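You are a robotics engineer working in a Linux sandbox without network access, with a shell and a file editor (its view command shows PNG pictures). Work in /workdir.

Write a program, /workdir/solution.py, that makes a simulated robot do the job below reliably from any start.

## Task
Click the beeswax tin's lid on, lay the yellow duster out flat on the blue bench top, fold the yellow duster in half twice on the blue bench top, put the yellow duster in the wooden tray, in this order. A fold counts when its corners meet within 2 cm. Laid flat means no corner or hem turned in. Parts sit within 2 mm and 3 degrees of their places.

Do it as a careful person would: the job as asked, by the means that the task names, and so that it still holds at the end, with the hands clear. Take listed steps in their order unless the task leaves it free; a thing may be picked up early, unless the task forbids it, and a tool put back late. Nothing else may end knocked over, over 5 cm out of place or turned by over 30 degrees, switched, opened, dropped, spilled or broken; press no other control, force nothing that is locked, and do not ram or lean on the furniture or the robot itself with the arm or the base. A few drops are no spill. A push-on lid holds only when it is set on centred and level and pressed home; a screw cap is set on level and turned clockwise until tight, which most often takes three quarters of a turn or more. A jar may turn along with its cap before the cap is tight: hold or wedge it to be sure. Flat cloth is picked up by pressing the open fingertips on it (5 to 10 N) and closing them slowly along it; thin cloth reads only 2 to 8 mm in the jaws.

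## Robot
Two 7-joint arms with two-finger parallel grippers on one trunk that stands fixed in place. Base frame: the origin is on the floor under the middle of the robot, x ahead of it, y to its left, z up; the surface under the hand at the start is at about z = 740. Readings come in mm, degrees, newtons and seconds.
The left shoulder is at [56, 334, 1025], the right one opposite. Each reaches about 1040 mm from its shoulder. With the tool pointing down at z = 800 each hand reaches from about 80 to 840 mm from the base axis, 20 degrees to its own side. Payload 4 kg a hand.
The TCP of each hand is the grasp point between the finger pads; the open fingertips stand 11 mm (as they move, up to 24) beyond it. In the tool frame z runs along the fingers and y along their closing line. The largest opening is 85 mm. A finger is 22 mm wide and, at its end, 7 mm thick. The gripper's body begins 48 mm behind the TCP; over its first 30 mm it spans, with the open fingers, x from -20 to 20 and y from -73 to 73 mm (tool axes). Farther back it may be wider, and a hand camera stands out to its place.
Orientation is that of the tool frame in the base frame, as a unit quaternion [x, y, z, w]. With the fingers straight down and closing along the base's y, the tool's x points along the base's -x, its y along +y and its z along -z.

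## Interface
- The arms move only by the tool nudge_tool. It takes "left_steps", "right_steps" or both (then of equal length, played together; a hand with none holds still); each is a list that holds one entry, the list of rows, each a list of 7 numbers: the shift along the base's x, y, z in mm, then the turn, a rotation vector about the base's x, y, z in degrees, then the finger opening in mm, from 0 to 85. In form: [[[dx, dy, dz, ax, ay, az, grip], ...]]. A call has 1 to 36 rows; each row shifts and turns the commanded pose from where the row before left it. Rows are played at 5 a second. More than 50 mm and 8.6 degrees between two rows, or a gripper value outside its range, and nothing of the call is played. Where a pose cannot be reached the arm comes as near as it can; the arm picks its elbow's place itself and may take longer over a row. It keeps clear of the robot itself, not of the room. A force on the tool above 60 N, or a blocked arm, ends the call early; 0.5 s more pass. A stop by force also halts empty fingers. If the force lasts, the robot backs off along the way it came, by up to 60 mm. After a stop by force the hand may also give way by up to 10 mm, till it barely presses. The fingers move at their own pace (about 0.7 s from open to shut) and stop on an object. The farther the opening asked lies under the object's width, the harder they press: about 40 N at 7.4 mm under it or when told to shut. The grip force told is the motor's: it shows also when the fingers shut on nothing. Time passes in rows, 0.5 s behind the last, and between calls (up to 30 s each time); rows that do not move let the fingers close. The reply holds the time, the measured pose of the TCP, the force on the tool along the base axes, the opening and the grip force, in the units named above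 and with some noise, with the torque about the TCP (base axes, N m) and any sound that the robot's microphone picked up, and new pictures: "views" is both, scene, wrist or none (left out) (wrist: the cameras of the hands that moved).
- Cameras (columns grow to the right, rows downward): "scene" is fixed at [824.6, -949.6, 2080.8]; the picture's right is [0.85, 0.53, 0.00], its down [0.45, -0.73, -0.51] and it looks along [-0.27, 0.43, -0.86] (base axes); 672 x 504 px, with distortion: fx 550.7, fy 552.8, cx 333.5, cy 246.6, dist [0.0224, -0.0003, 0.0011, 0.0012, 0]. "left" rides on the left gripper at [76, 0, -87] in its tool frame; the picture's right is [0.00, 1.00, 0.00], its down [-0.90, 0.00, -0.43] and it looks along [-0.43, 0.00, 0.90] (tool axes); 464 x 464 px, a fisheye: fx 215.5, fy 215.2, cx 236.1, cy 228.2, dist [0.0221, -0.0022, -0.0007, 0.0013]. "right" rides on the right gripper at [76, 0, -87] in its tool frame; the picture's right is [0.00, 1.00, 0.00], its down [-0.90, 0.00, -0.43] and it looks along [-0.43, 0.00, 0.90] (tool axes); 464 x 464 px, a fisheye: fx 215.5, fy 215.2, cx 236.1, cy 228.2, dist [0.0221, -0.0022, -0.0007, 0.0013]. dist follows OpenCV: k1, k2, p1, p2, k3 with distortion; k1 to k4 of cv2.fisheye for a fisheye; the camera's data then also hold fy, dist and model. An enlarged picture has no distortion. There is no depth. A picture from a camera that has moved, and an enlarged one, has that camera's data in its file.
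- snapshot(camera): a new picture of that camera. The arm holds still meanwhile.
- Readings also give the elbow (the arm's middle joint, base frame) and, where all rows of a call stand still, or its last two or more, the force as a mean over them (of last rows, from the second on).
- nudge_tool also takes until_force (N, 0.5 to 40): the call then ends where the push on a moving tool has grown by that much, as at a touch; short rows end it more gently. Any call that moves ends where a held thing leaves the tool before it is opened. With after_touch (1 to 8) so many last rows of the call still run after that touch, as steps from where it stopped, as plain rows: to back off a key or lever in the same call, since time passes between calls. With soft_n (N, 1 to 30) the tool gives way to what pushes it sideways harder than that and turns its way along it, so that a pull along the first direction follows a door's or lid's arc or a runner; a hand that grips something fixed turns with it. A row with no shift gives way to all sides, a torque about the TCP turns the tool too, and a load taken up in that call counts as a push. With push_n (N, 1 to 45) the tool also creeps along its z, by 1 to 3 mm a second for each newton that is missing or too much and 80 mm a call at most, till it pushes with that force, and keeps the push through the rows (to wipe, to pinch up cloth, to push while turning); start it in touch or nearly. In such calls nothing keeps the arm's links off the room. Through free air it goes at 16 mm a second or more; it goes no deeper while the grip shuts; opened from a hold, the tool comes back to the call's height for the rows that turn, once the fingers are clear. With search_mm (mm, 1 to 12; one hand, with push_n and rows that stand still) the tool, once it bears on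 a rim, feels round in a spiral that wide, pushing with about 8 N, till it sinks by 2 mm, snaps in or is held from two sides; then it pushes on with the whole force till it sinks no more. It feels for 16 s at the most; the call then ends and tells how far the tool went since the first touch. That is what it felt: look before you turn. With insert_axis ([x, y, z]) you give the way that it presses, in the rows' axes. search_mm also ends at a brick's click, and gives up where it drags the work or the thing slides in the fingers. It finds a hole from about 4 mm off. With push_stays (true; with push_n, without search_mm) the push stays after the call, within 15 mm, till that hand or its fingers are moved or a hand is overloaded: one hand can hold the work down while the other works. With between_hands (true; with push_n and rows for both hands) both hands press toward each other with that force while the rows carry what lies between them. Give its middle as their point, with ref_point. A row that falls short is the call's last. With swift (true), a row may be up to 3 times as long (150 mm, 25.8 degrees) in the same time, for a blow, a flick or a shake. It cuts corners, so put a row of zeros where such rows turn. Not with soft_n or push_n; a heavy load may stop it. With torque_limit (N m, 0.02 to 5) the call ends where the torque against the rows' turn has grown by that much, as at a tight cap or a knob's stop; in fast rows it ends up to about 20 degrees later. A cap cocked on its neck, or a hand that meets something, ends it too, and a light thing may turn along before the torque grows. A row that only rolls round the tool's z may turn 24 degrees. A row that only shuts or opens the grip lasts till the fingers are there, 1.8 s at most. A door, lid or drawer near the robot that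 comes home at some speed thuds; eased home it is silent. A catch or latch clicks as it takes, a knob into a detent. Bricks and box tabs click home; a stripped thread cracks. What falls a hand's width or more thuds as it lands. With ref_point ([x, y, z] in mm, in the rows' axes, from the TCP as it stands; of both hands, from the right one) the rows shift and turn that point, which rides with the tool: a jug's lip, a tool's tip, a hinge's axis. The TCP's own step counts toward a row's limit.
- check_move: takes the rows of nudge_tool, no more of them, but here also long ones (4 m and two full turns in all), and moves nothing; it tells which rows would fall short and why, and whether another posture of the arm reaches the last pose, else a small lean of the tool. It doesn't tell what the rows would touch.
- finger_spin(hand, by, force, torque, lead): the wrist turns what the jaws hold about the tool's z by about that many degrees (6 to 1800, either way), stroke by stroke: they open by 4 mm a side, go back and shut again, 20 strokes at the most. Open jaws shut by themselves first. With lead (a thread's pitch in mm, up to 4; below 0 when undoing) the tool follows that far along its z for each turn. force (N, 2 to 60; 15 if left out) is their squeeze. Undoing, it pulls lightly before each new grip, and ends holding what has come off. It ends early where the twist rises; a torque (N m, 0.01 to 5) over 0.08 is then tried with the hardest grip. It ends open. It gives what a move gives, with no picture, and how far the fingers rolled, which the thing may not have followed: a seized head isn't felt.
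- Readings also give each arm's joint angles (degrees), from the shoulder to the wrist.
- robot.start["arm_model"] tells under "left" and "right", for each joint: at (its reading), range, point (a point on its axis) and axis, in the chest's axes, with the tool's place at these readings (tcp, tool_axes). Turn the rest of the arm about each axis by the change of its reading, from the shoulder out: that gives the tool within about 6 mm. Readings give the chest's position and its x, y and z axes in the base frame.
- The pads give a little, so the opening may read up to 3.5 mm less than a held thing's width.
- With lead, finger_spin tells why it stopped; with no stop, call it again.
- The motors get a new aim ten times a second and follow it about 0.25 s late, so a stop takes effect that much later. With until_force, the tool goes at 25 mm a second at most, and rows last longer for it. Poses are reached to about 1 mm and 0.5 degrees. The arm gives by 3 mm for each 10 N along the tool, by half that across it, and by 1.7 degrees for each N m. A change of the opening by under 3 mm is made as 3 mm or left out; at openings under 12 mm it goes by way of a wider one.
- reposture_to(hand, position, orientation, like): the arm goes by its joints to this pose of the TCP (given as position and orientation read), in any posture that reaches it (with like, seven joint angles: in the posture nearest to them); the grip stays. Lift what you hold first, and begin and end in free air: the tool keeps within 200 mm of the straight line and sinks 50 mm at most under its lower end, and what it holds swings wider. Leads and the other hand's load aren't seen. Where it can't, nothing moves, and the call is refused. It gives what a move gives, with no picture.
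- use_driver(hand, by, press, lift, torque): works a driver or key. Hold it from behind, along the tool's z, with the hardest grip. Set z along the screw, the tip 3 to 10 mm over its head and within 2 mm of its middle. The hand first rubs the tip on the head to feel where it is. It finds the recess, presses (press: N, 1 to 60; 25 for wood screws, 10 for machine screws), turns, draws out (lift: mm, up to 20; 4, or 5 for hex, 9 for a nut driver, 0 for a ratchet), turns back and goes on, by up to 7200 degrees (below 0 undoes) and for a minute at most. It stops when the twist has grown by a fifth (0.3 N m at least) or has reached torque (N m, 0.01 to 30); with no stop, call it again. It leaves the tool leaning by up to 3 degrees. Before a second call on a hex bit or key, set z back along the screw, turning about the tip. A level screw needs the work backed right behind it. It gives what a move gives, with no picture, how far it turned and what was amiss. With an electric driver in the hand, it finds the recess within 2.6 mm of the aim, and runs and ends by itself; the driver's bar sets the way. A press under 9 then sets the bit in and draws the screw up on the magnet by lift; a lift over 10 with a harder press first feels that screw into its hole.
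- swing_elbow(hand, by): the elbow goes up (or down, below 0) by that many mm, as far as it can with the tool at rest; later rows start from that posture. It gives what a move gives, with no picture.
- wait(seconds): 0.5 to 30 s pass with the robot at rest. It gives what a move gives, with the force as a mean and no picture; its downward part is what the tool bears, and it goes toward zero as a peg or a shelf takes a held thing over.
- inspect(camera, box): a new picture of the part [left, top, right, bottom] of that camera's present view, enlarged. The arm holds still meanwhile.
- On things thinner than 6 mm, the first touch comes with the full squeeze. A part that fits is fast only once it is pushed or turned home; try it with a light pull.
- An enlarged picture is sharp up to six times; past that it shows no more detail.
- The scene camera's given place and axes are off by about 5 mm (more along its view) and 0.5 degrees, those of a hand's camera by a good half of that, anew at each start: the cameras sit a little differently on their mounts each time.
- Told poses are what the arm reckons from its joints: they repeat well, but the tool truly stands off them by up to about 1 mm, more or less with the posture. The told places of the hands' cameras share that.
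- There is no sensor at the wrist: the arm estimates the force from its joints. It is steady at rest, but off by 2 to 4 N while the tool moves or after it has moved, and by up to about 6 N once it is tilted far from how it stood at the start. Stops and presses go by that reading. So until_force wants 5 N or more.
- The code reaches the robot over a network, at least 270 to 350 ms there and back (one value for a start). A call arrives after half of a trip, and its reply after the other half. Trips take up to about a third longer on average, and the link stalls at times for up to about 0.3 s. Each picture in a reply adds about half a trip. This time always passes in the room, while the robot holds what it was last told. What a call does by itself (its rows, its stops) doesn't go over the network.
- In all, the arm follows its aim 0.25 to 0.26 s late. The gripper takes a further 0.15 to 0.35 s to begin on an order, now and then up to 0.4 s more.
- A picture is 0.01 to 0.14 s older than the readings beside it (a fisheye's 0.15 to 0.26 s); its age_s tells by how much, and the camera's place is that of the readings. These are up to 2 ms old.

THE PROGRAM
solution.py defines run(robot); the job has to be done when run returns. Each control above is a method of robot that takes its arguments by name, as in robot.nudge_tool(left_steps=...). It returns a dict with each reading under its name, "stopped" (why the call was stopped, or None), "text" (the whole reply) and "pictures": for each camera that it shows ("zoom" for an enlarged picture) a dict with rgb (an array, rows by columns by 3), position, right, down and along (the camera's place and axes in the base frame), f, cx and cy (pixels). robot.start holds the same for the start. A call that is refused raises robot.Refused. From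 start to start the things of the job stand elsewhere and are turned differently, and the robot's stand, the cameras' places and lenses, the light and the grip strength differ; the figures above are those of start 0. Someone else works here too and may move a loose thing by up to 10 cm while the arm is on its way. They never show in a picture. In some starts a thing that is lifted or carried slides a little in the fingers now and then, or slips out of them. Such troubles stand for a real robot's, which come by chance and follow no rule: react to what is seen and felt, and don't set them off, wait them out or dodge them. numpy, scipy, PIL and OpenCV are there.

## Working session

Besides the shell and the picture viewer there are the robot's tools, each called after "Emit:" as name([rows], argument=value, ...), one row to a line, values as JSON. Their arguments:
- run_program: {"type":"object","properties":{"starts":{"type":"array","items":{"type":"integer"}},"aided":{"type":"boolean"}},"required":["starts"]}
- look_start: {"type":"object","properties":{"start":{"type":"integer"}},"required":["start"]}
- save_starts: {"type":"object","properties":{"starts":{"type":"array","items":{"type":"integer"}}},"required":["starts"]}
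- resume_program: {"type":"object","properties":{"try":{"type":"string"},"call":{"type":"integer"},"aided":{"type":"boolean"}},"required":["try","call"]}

Start 0 reads:
time: 0.0
left_position: [450.7, 304.1, 1035.2]
left_orientation: [-0.001, 1.0, 0.0, 0.001]
left_force: [0.0, 0.0, 0.0]
left_ft_torque: [0.0, 0.0, 0.0]
left_finger_gap: 85.3
left_grip_force: 0.0
left_joint angles: [-44.8, 28.6, -74.1, 92.9, 28.0, 79.8, 147.4]
left_elbow: [192.0, 476.1, 1397.0]
right_position: [374.0, -43.7, 1056.5]
right_orientation: [-0.002, 1.0, -0.002, 0.002]
right_force: [0.0, 0.0, 0.0]
right_ft_torque: [0.0, 0.0, 0.0]
right_finger_gap: 85.3
right_grip_force: 0.0
right_joint angles: [34.8, 16.6, -10.3, 85.2, 3.2, 78.5, 134.8]
right_elbow: [161.0, -266.9, 1428.0]
chest position: [0.0, -0.1, 1024.8]
chest axes: [[1.0, 0.0004, 0.0], [-0.0004, 1.0, 0.0], [0.0, 0.0, 1.0]]
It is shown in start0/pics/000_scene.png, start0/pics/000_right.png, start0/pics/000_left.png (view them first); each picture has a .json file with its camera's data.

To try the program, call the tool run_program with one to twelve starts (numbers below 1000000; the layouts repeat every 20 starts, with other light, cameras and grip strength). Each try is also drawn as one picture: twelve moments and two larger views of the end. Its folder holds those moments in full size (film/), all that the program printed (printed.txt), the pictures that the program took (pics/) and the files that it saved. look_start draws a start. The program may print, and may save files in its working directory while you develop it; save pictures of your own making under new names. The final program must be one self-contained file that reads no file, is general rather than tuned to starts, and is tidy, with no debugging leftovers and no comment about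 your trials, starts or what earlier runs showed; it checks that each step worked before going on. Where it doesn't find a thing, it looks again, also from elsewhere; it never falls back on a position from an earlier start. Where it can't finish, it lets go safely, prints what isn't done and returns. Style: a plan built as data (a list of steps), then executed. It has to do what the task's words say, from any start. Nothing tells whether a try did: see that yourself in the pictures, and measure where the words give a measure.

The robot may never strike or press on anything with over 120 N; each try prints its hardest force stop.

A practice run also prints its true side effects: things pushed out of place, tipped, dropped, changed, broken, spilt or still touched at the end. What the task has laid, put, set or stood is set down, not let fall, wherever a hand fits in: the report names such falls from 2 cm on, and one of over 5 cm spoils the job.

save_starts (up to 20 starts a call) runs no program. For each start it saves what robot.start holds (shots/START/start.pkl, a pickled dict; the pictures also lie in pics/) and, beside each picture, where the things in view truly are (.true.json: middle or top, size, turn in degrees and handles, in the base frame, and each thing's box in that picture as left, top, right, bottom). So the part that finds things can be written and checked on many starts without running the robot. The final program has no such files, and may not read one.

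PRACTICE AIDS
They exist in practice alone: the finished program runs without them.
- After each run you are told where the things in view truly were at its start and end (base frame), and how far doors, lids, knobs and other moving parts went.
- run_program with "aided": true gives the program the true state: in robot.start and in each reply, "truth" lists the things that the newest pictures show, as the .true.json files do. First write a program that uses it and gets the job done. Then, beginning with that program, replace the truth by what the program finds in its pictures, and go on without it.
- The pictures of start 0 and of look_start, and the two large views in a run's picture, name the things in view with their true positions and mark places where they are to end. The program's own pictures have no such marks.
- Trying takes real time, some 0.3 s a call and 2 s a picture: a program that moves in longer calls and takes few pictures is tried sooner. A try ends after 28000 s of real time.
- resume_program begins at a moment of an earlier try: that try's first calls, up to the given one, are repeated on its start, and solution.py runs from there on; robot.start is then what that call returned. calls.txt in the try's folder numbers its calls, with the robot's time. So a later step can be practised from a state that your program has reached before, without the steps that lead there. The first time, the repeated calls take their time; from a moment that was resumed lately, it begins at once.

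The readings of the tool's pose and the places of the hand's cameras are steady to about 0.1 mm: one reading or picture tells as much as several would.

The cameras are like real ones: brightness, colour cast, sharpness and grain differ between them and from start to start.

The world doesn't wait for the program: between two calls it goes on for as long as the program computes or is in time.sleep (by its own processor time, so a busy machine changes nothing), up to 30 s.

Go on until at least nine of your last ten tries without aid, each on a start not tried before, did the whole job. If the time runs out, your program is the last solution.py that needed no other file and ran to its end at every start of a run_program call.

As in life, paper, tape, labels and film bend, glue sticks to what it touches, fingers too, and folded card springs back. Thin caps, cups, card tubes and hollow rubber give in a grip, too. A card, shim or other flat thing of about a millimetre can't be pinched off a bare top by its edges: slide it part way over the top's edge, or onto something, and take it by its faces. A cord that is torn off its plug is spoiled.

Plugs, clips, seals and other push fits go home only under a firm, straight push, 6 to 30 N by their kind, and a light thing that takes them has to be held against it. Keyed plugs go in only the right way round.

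```bash
cd /workdir; ls -laR . | head -50; cat start0/pics/*.json; nproc; free -g; python3 -c "import cv2, scipy, numpy; print(cv2.__version__, scipy.__version__, numpy.__version__)"; pip list 2>/dev/null
```

```text
.:
total 16
drwxr-xr-x  4 agent agent 4096 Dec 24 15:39 .
drwxr-xr-x 22 root  root  4096 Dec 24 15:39 ..
drwxr-xr-x  2 agent agent 4096 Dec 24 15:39 pics
drwxr-xr-x  3 agent agent 4096 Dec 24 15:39 start0

./pics:
total 8
drwxr-xr-x 2 agent agent 4096 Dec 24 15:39 .
drwxr-xr-x 4 agent agent 4096 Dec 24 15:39 ..

./start0:
total 12
drwxr-xr-x 3 agent agent 4096 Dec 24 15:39 .
drwxr-xr-x 4 agent agent 4096 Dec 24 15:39 ..
drwxr-xr-x 2 agent agent 4096 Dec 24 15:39 pics

./start0/pics:
total 996
drwxr-xr-x 2 agent agent   4096 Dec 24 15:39 .
drwxr-xr-x 3 agent agent   4096 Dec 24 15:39 ..
-rw-r--r-- 1 agent agent    270 Jan  1  1970 000_left.json
-rw-r--r-- 1 agent agent 239712 Jan  1  1970 000_left.png
-rw-r--r-- 1 agent agent    272 Jan  1  1970 000_right.json
-rw-r--r-- 1 agent agent 325364 Jan  1  1970 000_right.png
-rw-r--r-- 1 agent agent    272 Jan  1  1970 000_scene.json
-rw-r--r-- 1 agent agent 427267 Jan  1  1970 000_scene.png
{"position": [376.1, 303.9, 1122.4], "right": [-0.0019, 1.0, 0.0001], "down": [0.9029, 0.0017, 0.4299], "along": [0.4299, 0.0009, -0.9029], "f": 215.5, "cx": 236.1, "cy": 228.2, "fy": 215.2, "dist": [0.0221, -0.0022, -0.0007, 0.0013], "model": "fisheye", "age_s": 0.223}{"position": [297.9, -43.3, 1144.5], "right": [-0.0029, 1.0, -0.0022], "down": [0.9022, 0.0035, 0.4312], "along": [0.4312, -0.0007, -0.9022], "f": 215.5, "cx": 236.1, "cy": 228.2, "fy": 215.2, "dist": [0.0221, -0.0022, -0.0007, 0.0013], "model": "fisheye", "age_s": 0.235}{"position": [824.6, -949.6, 2080.8], "right": [0.8496, 0.5275, 0.0], "down": [0.454, -0.7312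, -0.5091], "along": [-0.2685, 0.4325, -0.8607], "f": 550.7, "cx": 333.5, "cy": 246.6, "fy": 552.8, "dist": [0.0224, -0.0003, 0.0011, 0.0012, 0], "model": "radial", "age_s": 0.05}2
               total        used        free      shared  buff/cache   available
Mem:               3           0           3           0           0           3
Swap:              0           0           0
4.12.0 1.16.1 2.3.5
```

View /workdir/start0/pics/000_scene.png

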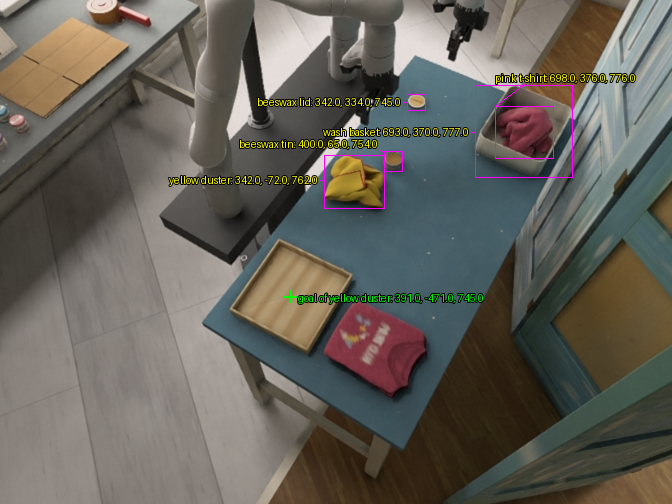

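View /workdir/start0/pics/000_right.png

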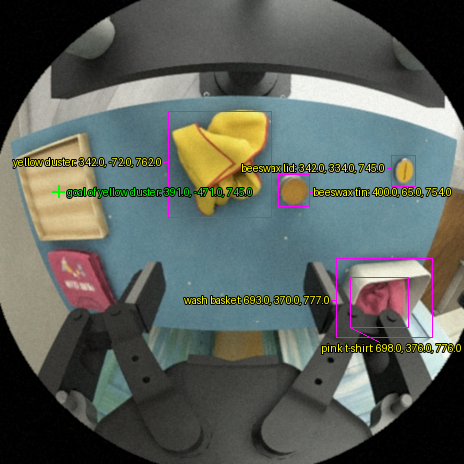

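View /workdir/start0/pics/000_left.png

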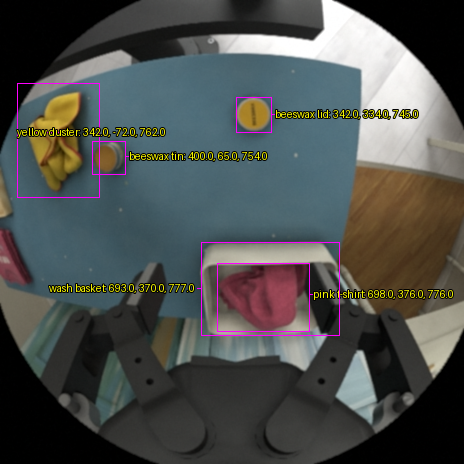

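Emit:
save_starts(starts=[0,1,2,3,4,5,6,7,8,9,10,11,12,13,14,15,16,17,18,19])

```text
shots/0: start.pkl, pics/000_scene.true.json, pics/000_right.true.json, pics/000_left.true.json
shots/1: start.pkl, pics/000_scene.true.json, pics/000_right.true.json, pics/000_left.true.json
shots/2: start.pkl, pics/000_scene.true.json, pics/000_right.true.json, pics/000_left.true.json
shots/3: start.pkl, pics/000_scene.true.json, pics/000_right.true.json, pics/000_left.true.json
shots/4: start.pkl, pics/000_scene.true.json, pics/000_right.true.json, pics/000_left.true.json
shots/5: start.pkl, pics/000_scene.true.json, pics/000_right.true.json, pics/000_left.true.json
shots/6: start.pkl, pics/000_scene.true.json, pics/000_right.true.json, pics/000_left.true.json
shots/7: start.pkl, pics/000_scene.true.json, pics/000_right.true.json, pics/000_left.true.json
shots/8: start.pkl, pics/000_scene.true.json, pics/000_right.true.json, pics/000_left.true.json
shots/9: start.pkl, pics/000_scene.true.json, pics/000_right.true.json, pics/000_left.true.json
shots/10: start.pkl, pics/000_scene.true.json, pics/000_right.true.json, pics/000_left.true.json
shots/11: start.pkl, pics/000_scene.true.json, pics/000_right.true.json, pics/000_left.true.json
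shots/12: start.pkl, pics/000_scene.true.json, pics/000_right.true.json, pics/000_left.true.json
shots/13: start.pkl, pics/000_scene.true.json, pics/000_right.true.json, pics/000_left.true.json
shots/14: start.pkl, pics/000_scene.true.json, pics/000_right.true.json, pics/000_left.true.json
shots/15: start.pkl, pics/000_scene.true.json, pics/000_right.true.json, pics/000_left.true.json
shots/16: start.pkl, pics/000_scene.true.json, pics/000_right.true.json, pics/000_left.true.json
shots/17: start.pkl, pics/000_scene.true.json, pics/000_right.true.json, pics/000_left.true.json
shots/18: start.pkl, pics/000_scene.true.json, pics/000_right.true.json, pics/000_left.true.json
shots/19: start.pkl, pics/000_scene.true.json, pics/000_right.true.json, pics/000_left.true.json
```

```bash
cd /workdir; ls shots/0 shots/0/pics; cat shots/0/pics/000_scene.true.json; echo; python3 -c "
import pickle
s=pickle.load(open('shots/0/start.pkl','rb'))
for k,v in s.items():
    if k=='pictures':
        for c,p in v.items(): print(c,{a:(b if a!='rgb' else b.shape) for a,b in p.items()})
    else: print(k,repr(v))
"
mkdir -p dev; cat > dev/sheet.py <<'E'
import sys, cv2, numpy as np
def sheet(files, cols, out, scale=1.0, labels=None):
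    ims=[]
    for i,f in enumerate(files):
        im=cv2.imread(f) if isinstance(f,str) else f.copy()
        if scale!=1: im=cv2.resize(im,None,fx=scale,fy=scale,interpolation=cv2.INTER_AREA if scale<1 else cv2.INTER_CUBIC)
        if labels: cv2.putText(im,str(labels[i]),(4,18),0,0.6,(0,255,0),2)
        ims.append(im)
    h=max(i.shape[0] for i in ims); w=max(i.shape[1] for i in ims)
    rows=(len(ims)+cols-1)//cols
    S=np.zeros((rows*h,cols*w,3),np.uint8)
    for i,im in enumerate(ims):
        r,c=divmod(i,cols); S[r*h:r*h+im.shape[0],c*w:c*w+im.shape[1]]=im
    cv2.imwrite(out,S)
E
cd dev; python3 -c "
from sheet import sheet
for k in range(0,20,6):
    r=list(range(k,min(k+6,20)))
    sheet([f'../shots/{i}/pics/000_scene.png' for i in r],3,f'scene{k}.png',1,r)
"
```

```text
shots/0:
pics
start.pkl

shots/0/pics:
000_left.json
000_left.png
000_left.true.json
000_right.json
000_right.png
000_right.true.json
000_scene.json
000_scene.png
000_scene.true.json
{"time_s": 0.0, "things": [{"name": "beeswax tin", "centre": [400.0, 65.0, 754.0], "size": [54.0, 54.0, 28.0], "yaw": -149.0, "tilt": 0, "foot_top_z": [740.0, 768.0], "box": [384, 151, 402, 171]}, {"name": "beeswax lid", "centre": [342.0, 334.0, 745.0], "size": [60.0, 60.0, 11.0], "yaw": -174.0, "tilt": 0, "foot_top_z": [740.0, 751.0], "box": [407, 94, 425, 110]}, {"name": "yellow duster", "centre": [342.0, -72.0, 762.0], "corners": [[259.0, 3.0, 747.0], [290.0, -159.0, 748.0], [457.0, -100.0, 750.0], [394.0, 1.0, 756.0]], "top_z": 801.0, "own_corners": [[388.0, -55.0, 741.0], [457.0, -100.0, 750.0], [348.0, -43.0, 794.0], [301.0, -14.0, 741.0]], "lies_open": 0.21, "box": [324, 155, 384, 208]}, {"name": "blue bench top", "top": [528.0, -60.0, 740.0], "size": [1180.0, 580.0], "yaw": -90.0}, {"name": "duster tray",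 "top": [391.0, -471.0, 745.0], "size": [233.0, 223.0], "yaw": -87.0}, {"name": "pink t-shirt", "centre": [698.0, 376.0, 776.0], "corners": [[602.0, 434.0, 754.0], [693.0, 263.0, 752.0], [792.0, 351.0, 748.0], [709.0, 469.0, 749.0]], "top_z": 852.0, "own_corners": [[628.0, 373.0, 746.0], [689.0, 374.0, 746.0], [728.0, 279.0, 745.0], [641.0, 456.0, 749.0]], "lies_open": 0.19, "neck": [783.0, 377.0, 747.0], "box": [495, 106, 553, 158]}, {"name": "wash basket", "centre": [693.0, 370.0, 777.0], "size": [260.0, 210.0, 75.0], "yaw": -90.0, "tilt": 0, "foot_top_z": [740.0, 815.0], "box": [475, 85, 572, 177]}]}
stopped None
text 'time: 0.0\nleft_position: [450.7, 304.1, 1035.2]\nleft_orientation: [-0.001, 1.0, 0.0, 0.001]\nleft_force: [0.0, 0.0, 0.0]\nleft_ft_torque: [0.0, 0.0, 0.0]\nleft_finger_gap: 85.3\nleft_grip_force: 0.0\nleft_joint angles: [-44.8, 28.6, -74.1, 92.9, 28.0, 79.8, 147.4]\nleft_elbow: [192.0, 476.1, 1397.0]\nright_position: [374.0, -43.7, 1056.5]\nright_orientation: [-0.002, 1.0, -0.002, 0.002]\nright_force: [0.0, 0.0, 0.0]\nright_ft_torque: [0.0, 0.0, 0.0]\nright_finger_gap: 85.3\nright_grip_force: 0.0\nright_joint angles: [34.8, 16.6, -10.3, 85.2, 3.2, 78.5, 134.8]\nright_elbow: [161.0, -266.9, 1428.0]\nchest position: [0.0, -0.1, 1024.8]\nchest axes: [[1.0, 0.0004, 0.0], [-0.0004, 1.0, 0.0], [0.0, 0.0, 1.0]]'
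time 0.0
left_position [450.7, 304.1, 1035.2]
left_orientation [-0.001, 1.0, 0.0, 0.001]
left_force [0.0, 0.0, 0.0]
left_ft_torque [0.0, 0.0, 0.0]
left_finger_gap 85.3
left_grip_force 0.0
left_joint angles [-44.8, 28.6, -74.1, 92.9, 28.0, 79.8, 147.4]
left_elbow [192.0, 476.1, 1397.0]
right_position [374.0, -43.7, 1056.5]
right_orientation [-0.002, 1.0, -0.002, 0.002]
right_force [0.0, 0.0, 0.0]
right_ft_torque [0.0, 0.0, 0.0]
right_finger_gap 85.3
right_grip_force 0.0
right_joint angles [34.8, 16.6, -10.3, 85.2, 3.2, 78.5, 134.8]
right_elbow [161.0, -266.9, 1428.0]
chest position [0.0, -0.1, 1024.8]
chest axes [[1.0, 0.0004, 0.0], [-0.0004, 1.0, 0.0], [0.0, 0.0, 1.0]]
scene {'position': array([ 824.6, -949.6, 2080.8]), 'right': array([0.8496, 0.5275, 0.    ]), 'down': array([ 0.454 , -0.7312, -0.5091]), 'along': array([-0.2685,  0.4325, -0.8607]), 'f': 550.7, 'cx': 333.5, 'cy': 246.6, 'fy': 552.8, 'dist': array([ 0.0224, -0.0003,  0.0011,  0.0012,  0.    ]), 'model': 'radial', 'age_s': 0.05, 'rgb': (504, 672, 3)}
right {'position': array([ 297.9,  -43.3, 1144.5]), 'right': array([-0.0029,  1.    , -0.0022]), 'down': array([0.9022, 0.0035, 0.4312]), 'along': array([ 4.312e-01, -7.000e-04, -9.022e-01]), 'f': 215.5, 'cx': 236.1, 'cy': 228.2, 'fy': 215.2, 'dist': array([ 0.0221, -0.0022, -0.0007,  0.0013]), 'model': 'fisheye', 'age_s': 0.235, 'rgb': (464, 464, 3)}
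left {'position': array([ 376.1,  303.9, 1122.4]), 'right': array([-1.9e-03,  1.0e+00,  1.0e-04]), 'down': array([0.9029, 0.0017, 0.4299]), 'along': array([ 4.299e-01,  9.000e-04, -9.029e-01]), 'f': 215.5, 'cx': 236.1, 'cy': 228.2, 'fy': 215.2, 'dist': array([ 0.0221, -0.0022, -0.0007,  0.0013]), 'model': 'fisheye', 'age_s': 0.223, 'rgb': (464, 464, 3)}
arm_model {'left': {'at': [-44.81, 28.64, -74.05, 92.89, 27.96, 79.81, 147.45], 'range': [[-175.0, 175.0], [-126.0, 126.0], [-175.0, 175.0], [2.0, 145.0], [-175.0, 175.0], [-117.0, 117.0], [-175.0, 175.0]], 'point': [[60.0, 330.0, -128.4], [56.2, 333.8, 0.0], [123.3, 409.4, 184.6], [192.2, 475.4, 372.2], [362.7, 360.2, 338.5], [450.6, 304.1, 319.9], [450.7, 303.9, 152.4]], 'axis': [[0.0, 0.0, -1.0], [-0.7047, 0.7095, 0.0], [0.3401, 0.3378, 0.8776], [0.4051, 0.7896, -0.4609], [0.8304, -0.5286, -0.1758], [0.5371, 0.8435, 0.0007], [0.0014, 0.0, -1.0]], 'slides': [False, False, False, False, False, False, False], 'tcp': [450.9, 303.9, 10.4], 'tool_axes': [[-1.0, -0.0012, -0.0014], [-0.0012, 1.0, 0.0], [0.0014, 0.0, -1.0]]}, 'right': {'at': [34.8, 16.58, -10.28, 85.21, 3.21, 78.47, 134.83], 'range': [[-175.0, 175.0], [-126.0, 126.0], [-175.0, 175.0], [2.0, 145.0], [-175.0, 175.0], [-117.0, 117.0], [-175.0, 175.0]], 'point': [[60.0, -330.0, -128.4], [63.1, -334.4, 0.0], [116.0, -305.4, 201.6], [160.8, -266.6, 403.6], [300.1, -117.0, 362.3], [373.1, -43.2, 341.1], [373.5, -43.5, 173.7]], 'axis': [[0.0, 0.0, 1.0], [-0.5706, 0.8212, 0.0], [-0.2344, -0.1629, -0.9584], [-0.7019, 0.7104, 0.0509], [-0.6898, -0.6959, 0.1997], [-0.7108, 0.7034, -0.004], [-0.0029, 0.0027, 1.0]], 'slides': [False, False, False, False, False, False, False], 'tcp': [373.9, -43.9, 31.6], 'tool_axes': [[-1.0, -0.0022, -0.0029], [-0.0022, 1.0, -0.0027], [0.0029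, -0.0027, -1.0]]}}
```

View /workdir/dev/scene0.png

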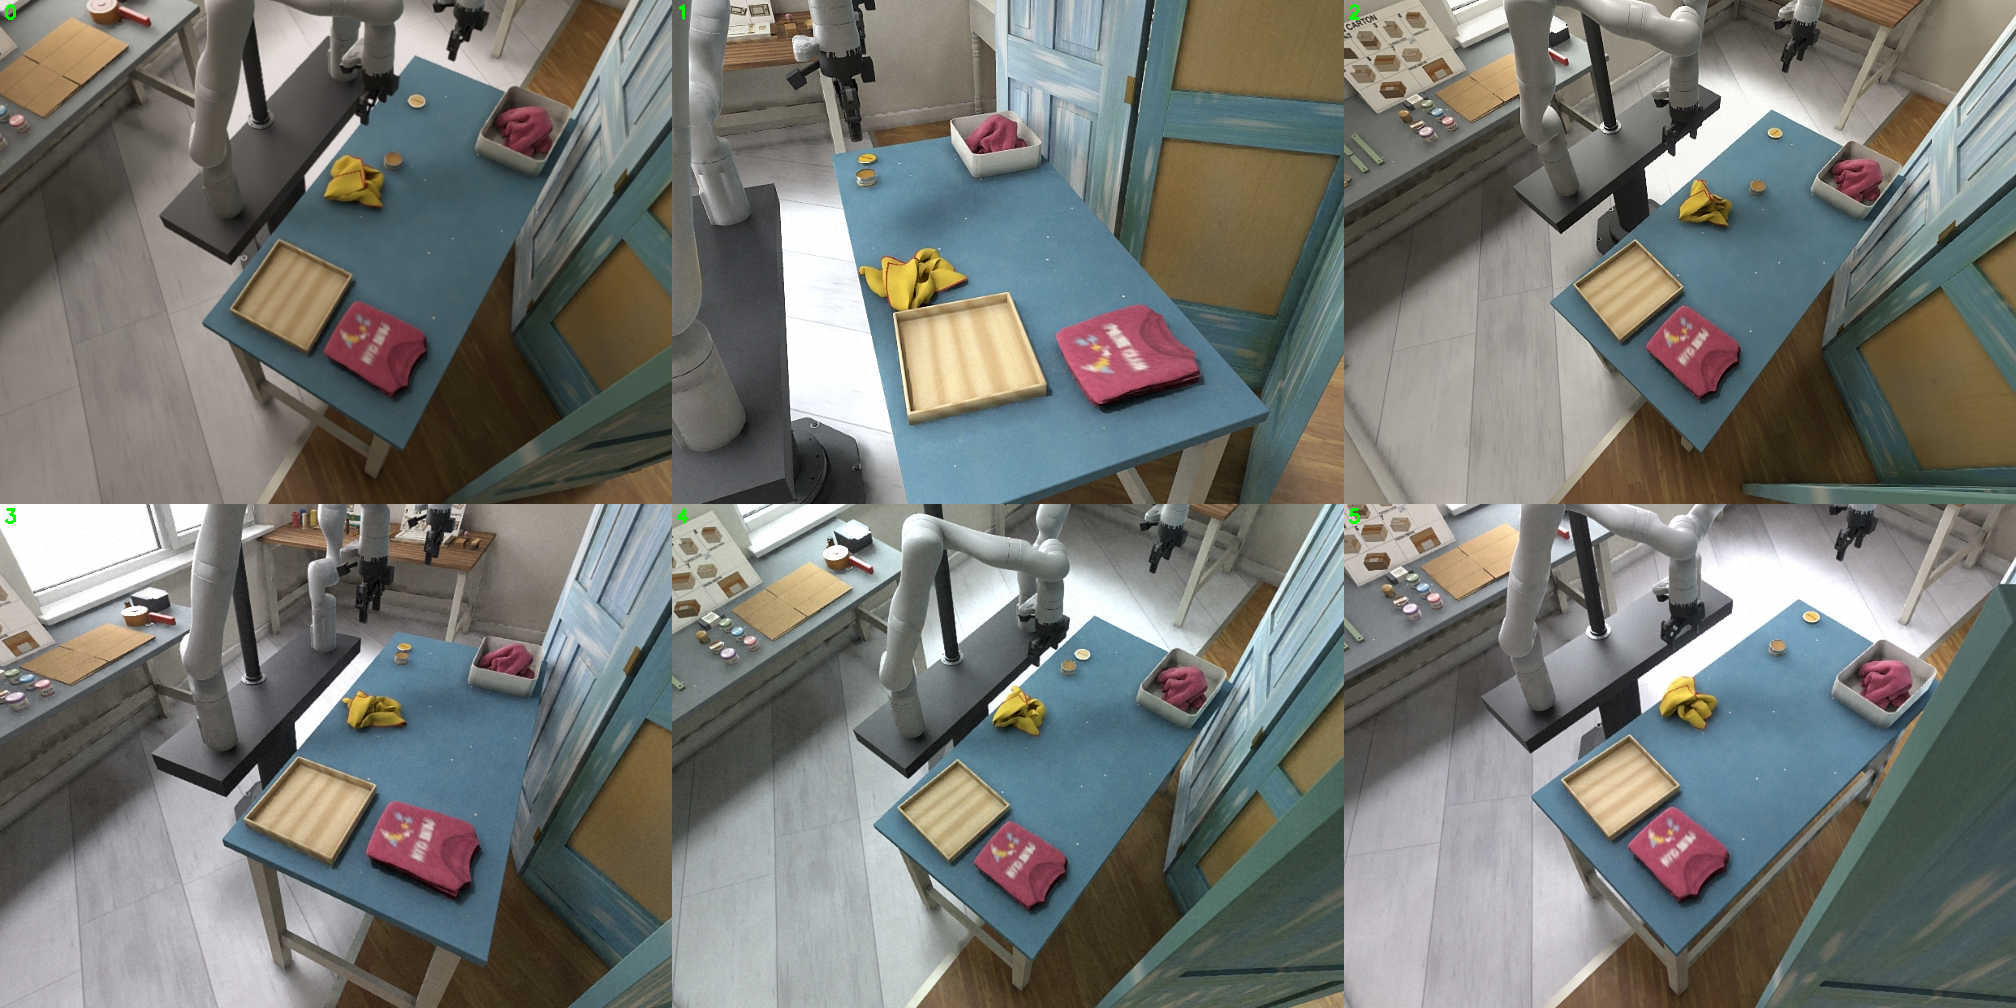

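View /workdir/dev/scene6.png

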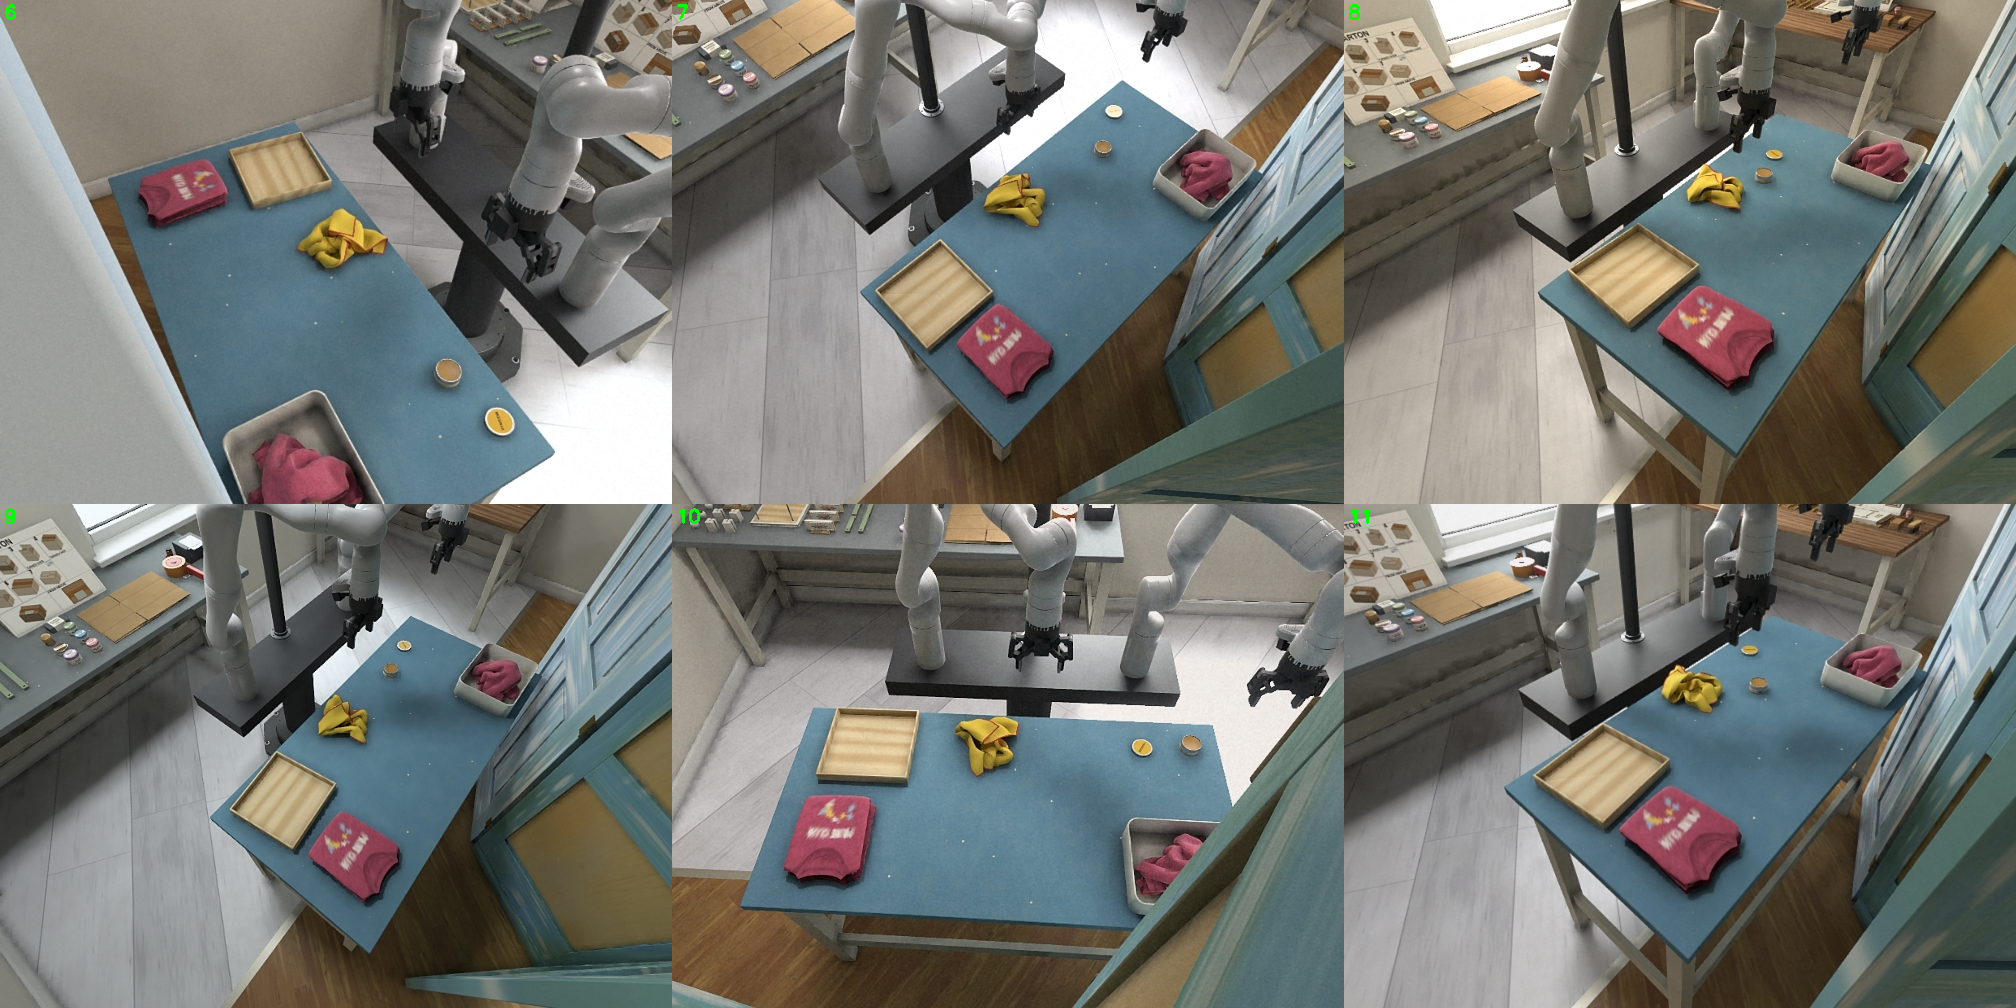

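View /workdir/dev/scene12.png

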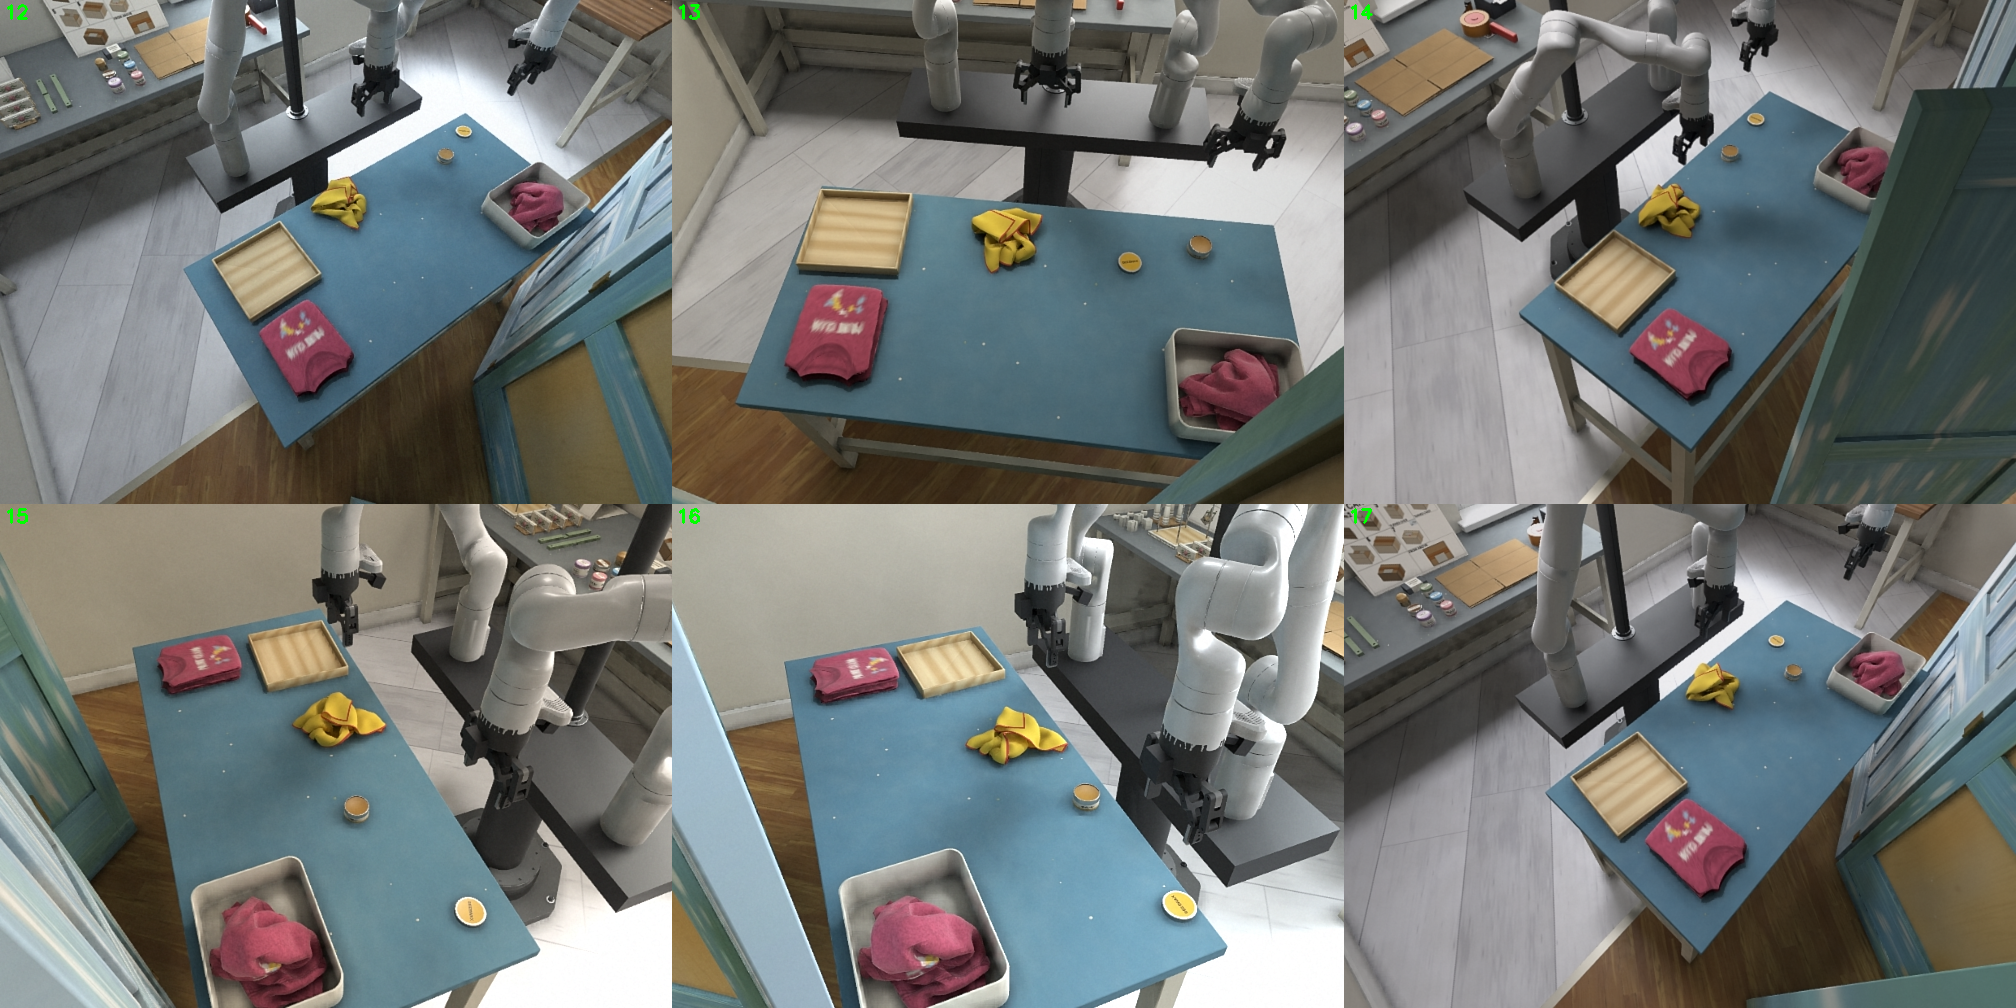

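```bash
cd /workdir; python3 -c "
import json,pickle
for i in range(20):
    s=pickle.load(open(f'shots/{i}/start.pkl','rb'))
    T={}
    for c in ['scene','left','right']:
        for t in json.load(open(f'shots/{i}/pics/000_{c}.true.json'))['things']: T[t['name']]=t
    f=lambda v:','.join(str(int(x)) for x in v)
    print(i,'L',f(s['left_position']),'R',f(s['right_position']),'cam',f(s['pictures']['scene']['position']), 'chest',f(s['chest position']))
    o=''
    for n,t in T.items():
        o+='  '+n.split()[-1]+' '+f(t.get('centre',t.get('top')))+(' s'+f(t['size']) if 'size' in t else '')+(' y%d'%t['yaw'] if 'yaw' in t and 'bees' not in n else '')+(' o%.2f'%t['lies_open'] if 'duster' in n and 'lies_open' in t else '')
    print(o)
"
```

```text
0 L 450,304,1035 R 374,-43,1056 cam 824,-949,2080 chest 0,0,1024
  tin 400,65,754 s54,54,28  lid 342,334,745 s60,60,11  duster 342,-72,762 o0.21  top 528,-60,740 s1180,580 y-90  tray 391,-471,745 s233,223 y-87  t-shirt 698,376,776  basket 693,370,777 s260,210,75 y-90
1 L 452,491,1077 R 376,15,1068 cam 320,-997,1505 chest 0,0,1024
  tin 406,381,754 s54,54,28  lid 425,507,745 s60,60,11  duster 431,-94,761 o0.22  top 628,-10,740 s1180,580 y-90  tray 483,-326,745 s233,223 y-95
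2 L 468,416,1041 R 443,-122,1041 cam 973,-742,1783 chest 0,0,1024
  tin 595,121,754 s54,54,28  lid 478,414,745 s60,60,11  duster 505,-71,763 o0.21  top 678,-60,740 s1180,580 y-90  tray 531,-470,745 s233,223 y-96
3 L 410,462,1084 R 376,2,1064 cam 760,-990,1499 chest 0,0,1024
  tin 380,350,754 s54,54,28  lid 357,452,745 s60,60,11  duster 407,-17,760 o0.22  top 578,-10,740 s1180,580 y-90  tray 427,-437,745 s233,223 y-91
4 L 446,505,1089 R 376,-22,1040 cam 952,-913,2070 chest 0,0,1024
  tin 323,221,754 s54,54,28  lid 322,316,745 s60,60,11  duster 310,-59,762 o0.21  top 528,-60,740 s1180,580 y-90  tray 388,-473,745 s233,223 y-96  t-shirt 698,375,776  basket 693,370,777 s260,210,75 y-90
5 L 492,598,1039 R 376,1,999 cam 1181,-766,2040 chest 0,0,1024
  tin 448,374,754 s54,54,28  lid 430,583,745 s60,60,11  duster 398,-13,760 o0.22  top 628,40,740 s1180,580 y-90  tray 489,-358,745 s233,223 y-94  t-shirt 798,476,776  basket 793,470,777 s260,210,75 y-90
6 L 411,355,1095 R 375,4,1087 cam 941,712,1770 chest 0,0,1024
  tin 473,363,754 s54,54,28  lid 441,494,745 s60,60,11  duster 495,-76,761 o0.23  top 678,-10,740 s1180,580 y-90  tray 523,-404,745 s233,223 y-95
7 L 500,424,1084 R 376,-10,1028 cam 1054,-737,2150 chest 0,0,1024
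  tin 493,283,754 s54,54,28  lid 410,443,745 s60,60,11  duster 425,-65,759 o0.22  top 628,-10,740 s1180,580 y-90  tray 491,-460,745 s233,223 y-91  t-shirt 798,425,776  basket 793,420,777 s260,210,75 y-90
8 L 477,519,1039 R 457,-47,991 cam 918,-880,1537 chest 0,0,1024
  tin 420,159,754 s54,54,28  lid 379,302,745 s60,60,11  duster 337,-4,761 o0.22  top 528,-10,740 s1180,580 y-90  tray 380,-414,745 s233,223 y-94  t-shirt 698,426,776  basket 693,420,777 s260,210,75 y-90  tray 380,-414,755 s245,235,30 y-94
9 L 459,289,1095 R 436,-143,1077 cam 876,-850,1800 chest 0,0,1024
  tin 446,88,754 s54,54,28  lid 411,249,745 s60,60,11  duster 440,-221,761 o0.21  top 628,-160,740 s1180,580 y-90  tray 477,-574,745 s233,223 y-84
10 L 445,541,1035 R 376,11,1048 cam 1191,-21,1865 chest 0,0,1024
  tin 369,455,754 s54,54,28  lid 380,320,745 s60,60,11  duster 387,-122,763 o0.21  top 578,-60,740 s1180,580 y-90  tray 414,-450,745 s233,223 y-90  t-shirt 748,376,776  basket 743,370,777 s260,210,75 y-90
11 L 467,276,1087 R 519,-158,1034 cam 998,-937,1530 chest 0,0,1024
  tin 466,39,754 s54,54,28  lid 320,204,745 s60,60,11  duster 312,-114,760 o0.22  top 528,-110,740 s1180,580 y-90  tray 384,-520,745 s233,223 y-85  t-shirt 698,326,776  basket 693,320,777 s260,210,75 y-90
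12 L 519,488,1001 R 376,13,1059 cam 1062,-600,1817 chest 0,0,1024
  tin 461,304,754 s54,54,28  lid 405,452,745 s60,60,11  duster 412,-126,759 o0.23  top 628,-60,740 s1180,580 y-90  tray 485,-452,745 s233,223 y-89  t-shirt 798,375,776  basket 793,370,777 s260,210,75 y-90
13 L 493,386,1015 R 375,-20,1046 cam 1332,-9,1867 chest 0,0,1024
  tin 530,389,754 s54,54,28  lid 590,219,745 s60,60,11  duster 545,-94,764 o0.20  top 728,-10,740 s1180,580 y-90  tray 575,-466,745 s233,223 y-87
14 L 455,297,1044 R 533,-103,1019 cam 1340,-1164,2301 chest 0,0,1024
  tin 466,183,754 s54,54,28  lid 433,377,745 s60,60,11  duster 469,-131,762 o0.22  top 678,-60,740 s1180,580 y-90  tray 518,-420,745 s233,223 y-90  tray 518,-420,755 s245,235,30 y-90
15 L 449,306,1039 R 516,-169,1034 cam 862,721,1685 chest 0,0,1024
  tin 577,94,754 s54,54,28  lid 464,385,745 s60,60,11  duster 517,-182,761 o0.23  top 678,-110,740 s1180,580 y-90  tray 531,-483,745 s233,223 y-92  tray 531,-483,755 s245,235,30 y-92
16 L 390,507,1010 R 373,41,1013 cam 795,923,1561 chest 0,0,1024
  tin 340,213,754 s54,54,28  lid 312,500,745 s60,60,11  duster 403,-27,762 o0.21  top 578,-10,740 s1180,580 y-90  tray 445,-406,745 s233,223 y-87  t-shirt 748,425,776  basket 743,420,777 s260,210,75 y-90
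17 L 518,513,1006 R 376,-6,1021 cam 906,-720,1749 chest 0,0,1024
  tin 535,255,754 s54,54,28  lid 397,354,745 s60,60,11  duster 372,15,763 o0.21  top 578,-10,740 s1180,580 y-90  tray 438,-425,745 s233,223 y-96  t-shirt 748,426,776  basket 743,420,777 s260,210,75 y-90
18 L 469,273,1044 R 372,-49,1063 cam 858,-755,1781 chest 0,0,1024
  tin 479,58,754 s54,54,28  lid 373,224,745 s60,60,11  duster 364,-115,763 o0.21  top 578,-60,740 s1180,580 y-90  tray 415,-485,745 s233,223 y-89  t-shirt 748,375,776  basket 743,370,777 s260,210,75 y-90
19 L 452,300,1071 R 446,-110,1071 cam 837,-971,1623 chest 0,0,1024
  tin 532,132,754 s54,54,28  lid 500,338,745 s60,60,11  duster 554,-115,760 o0.21  top 728,-60,740 s1180,580 y-90  tray 587,-475,745 s233,223 y-97
```

```bash
cd /workdir/dev; python3 -c "
from sheet import sheet
import cv2, json
ims=[]
for i in range(20):
    im=cv2.imread(f'../shots/{i}/pics/000_right.png')
    T={t['name']:t for t in json.load(open(f'../shots/{i}/pics/000_right.true.json'))['things']}
    b=T['yellow duster']['box']; cx=(b[0]+b[2])//2; cy=(b[1]+b[3])//2
    c=cv2.getRectSubPix(im,(140,140),(cx,cy))
    ims.append(cv2.resize(c,(392,392),interpolation=cv2.INTER_CUBIC))
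    print(i,T['yellow duster']['own_corners'],T['yellow duster']['top_z'])
sheet(ims,5,'d.png',1,list(range(20)))
"
```

```text
0 [[388.0, -55.0, 741.0], [457.0, -100.0, 750.0], [348.0, -43.0, 794.0], [301.0, -14.0, 741.0]] 801.0
1 [[470.0, -41.0, 741.0], [548.0, -124.0, 747.0], [393.0, -53.0, 784.0], [352.0, -20.0, 741.0]] 797.0
2 [[553.0, -32.0, 741.0], [623.0, -86.0, 752.0], [476.0, -38.0, 794.0], [430.0, 15.0, 741.0]] 812.0
3 [[459.0, 17.0, 741.0], [531.0, -26.0, 748.0], [340.0, 8.0, 783.0], [308.0, 40.0, 741.0]] 801.0
4 [[353.0, -1.0, 741.0], [420.0, -91.0, 743.0], [278.0, -15.0, 786.0], [219.0, 17.0, 756.0]] 804.0
5 [[438.0, 36.0, 741.0], [511.0, -43.0, 741.0], [371.0, 24.0, 782.0], [320.0, 69.0, 710.0]] 799.0
6 [[550.0, -58.0, 741.0], [607.0, -109.0, 741.0], [477.0, -41.0, 789.0], [414.0, 11.0, 741.0]] 796.0
7 [[462.0, -10.0, 741.0], [544.0, -85.0, 741.0], [397.0, -27.0, 789.0], [397.0, 20.0, 741.0]] 791.0
8 [[374.0, 42.0, 741.0], [456.0, -34.0, 750.0], [317.0, 27.0, 785.0], [254.0, 99.0, 741.0]] 797.0
9 [[475.0, -160.0, 741.0], [558.0, -252.0, 744.0], [412.0, -189.0, 799.0], [359.0, -136.0, 741.0]] 799.0
10 [[420.0, -77.0, 741.0], [500.0, -141.0, 741.0], [359.0, -85.0, 790.0], [350.0, -51.0, 741.0]] 805.0
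11 [[363.0, -78.0, 741.0], [432.0, -148.0, 741.0], [239.0, -83.0, 774.0], [212.0, -52.0, 710.0]] 808.0
12 [[443.0, -82.0, 741.0], [530.0, -141.0, 751.0], [385.0, -83.0, 780.0], [327.0, -26.0, 742.0]] 795.0
13 [[579.0, -31.0, 741.0], [656.0, -115.0, 741.0], [534.0, -68.0, 801.0], [489.0, -5.0, 743.0]] 804.0
14 [[509.0, -91.0, 741.0], [581.0, -162.0, 741.0], [440.0, -96.0, 791.0], [440.0, -51.0, 745.0]] 798.0
15 [[574.0, -162.0, 741.0], [627.0, -222.0, 741.0], [506.0, -140.0, 784.0], [422.0, -112.0, 741.0]] 801.0
16 [[433.0, 21.0, 741.0], [518.0, -45.0, 750.0], [385.0, -5.0, 790.0], [314.0, 52.0, 741.0]] 796.0
17 [[417.0, 42.0, 741.0], [484.0, -14.0, 747.0], [356.0, 56.0, 796.0], [294.0, 86.0, 741.0]] 812.0
18 [[398.0, -60.0, 741.0], [469.0, -160.0, 741.0], [348.0, -73.0, 792.0], [336.0, -38.0, 741.0]] 801.0
19 [[596.0, -47.0, 741.0], [672.0, -145.0, 741.0], [540.0, -84.0, 791.0], [520.0, -50.0, 741.0]] 801.0
```

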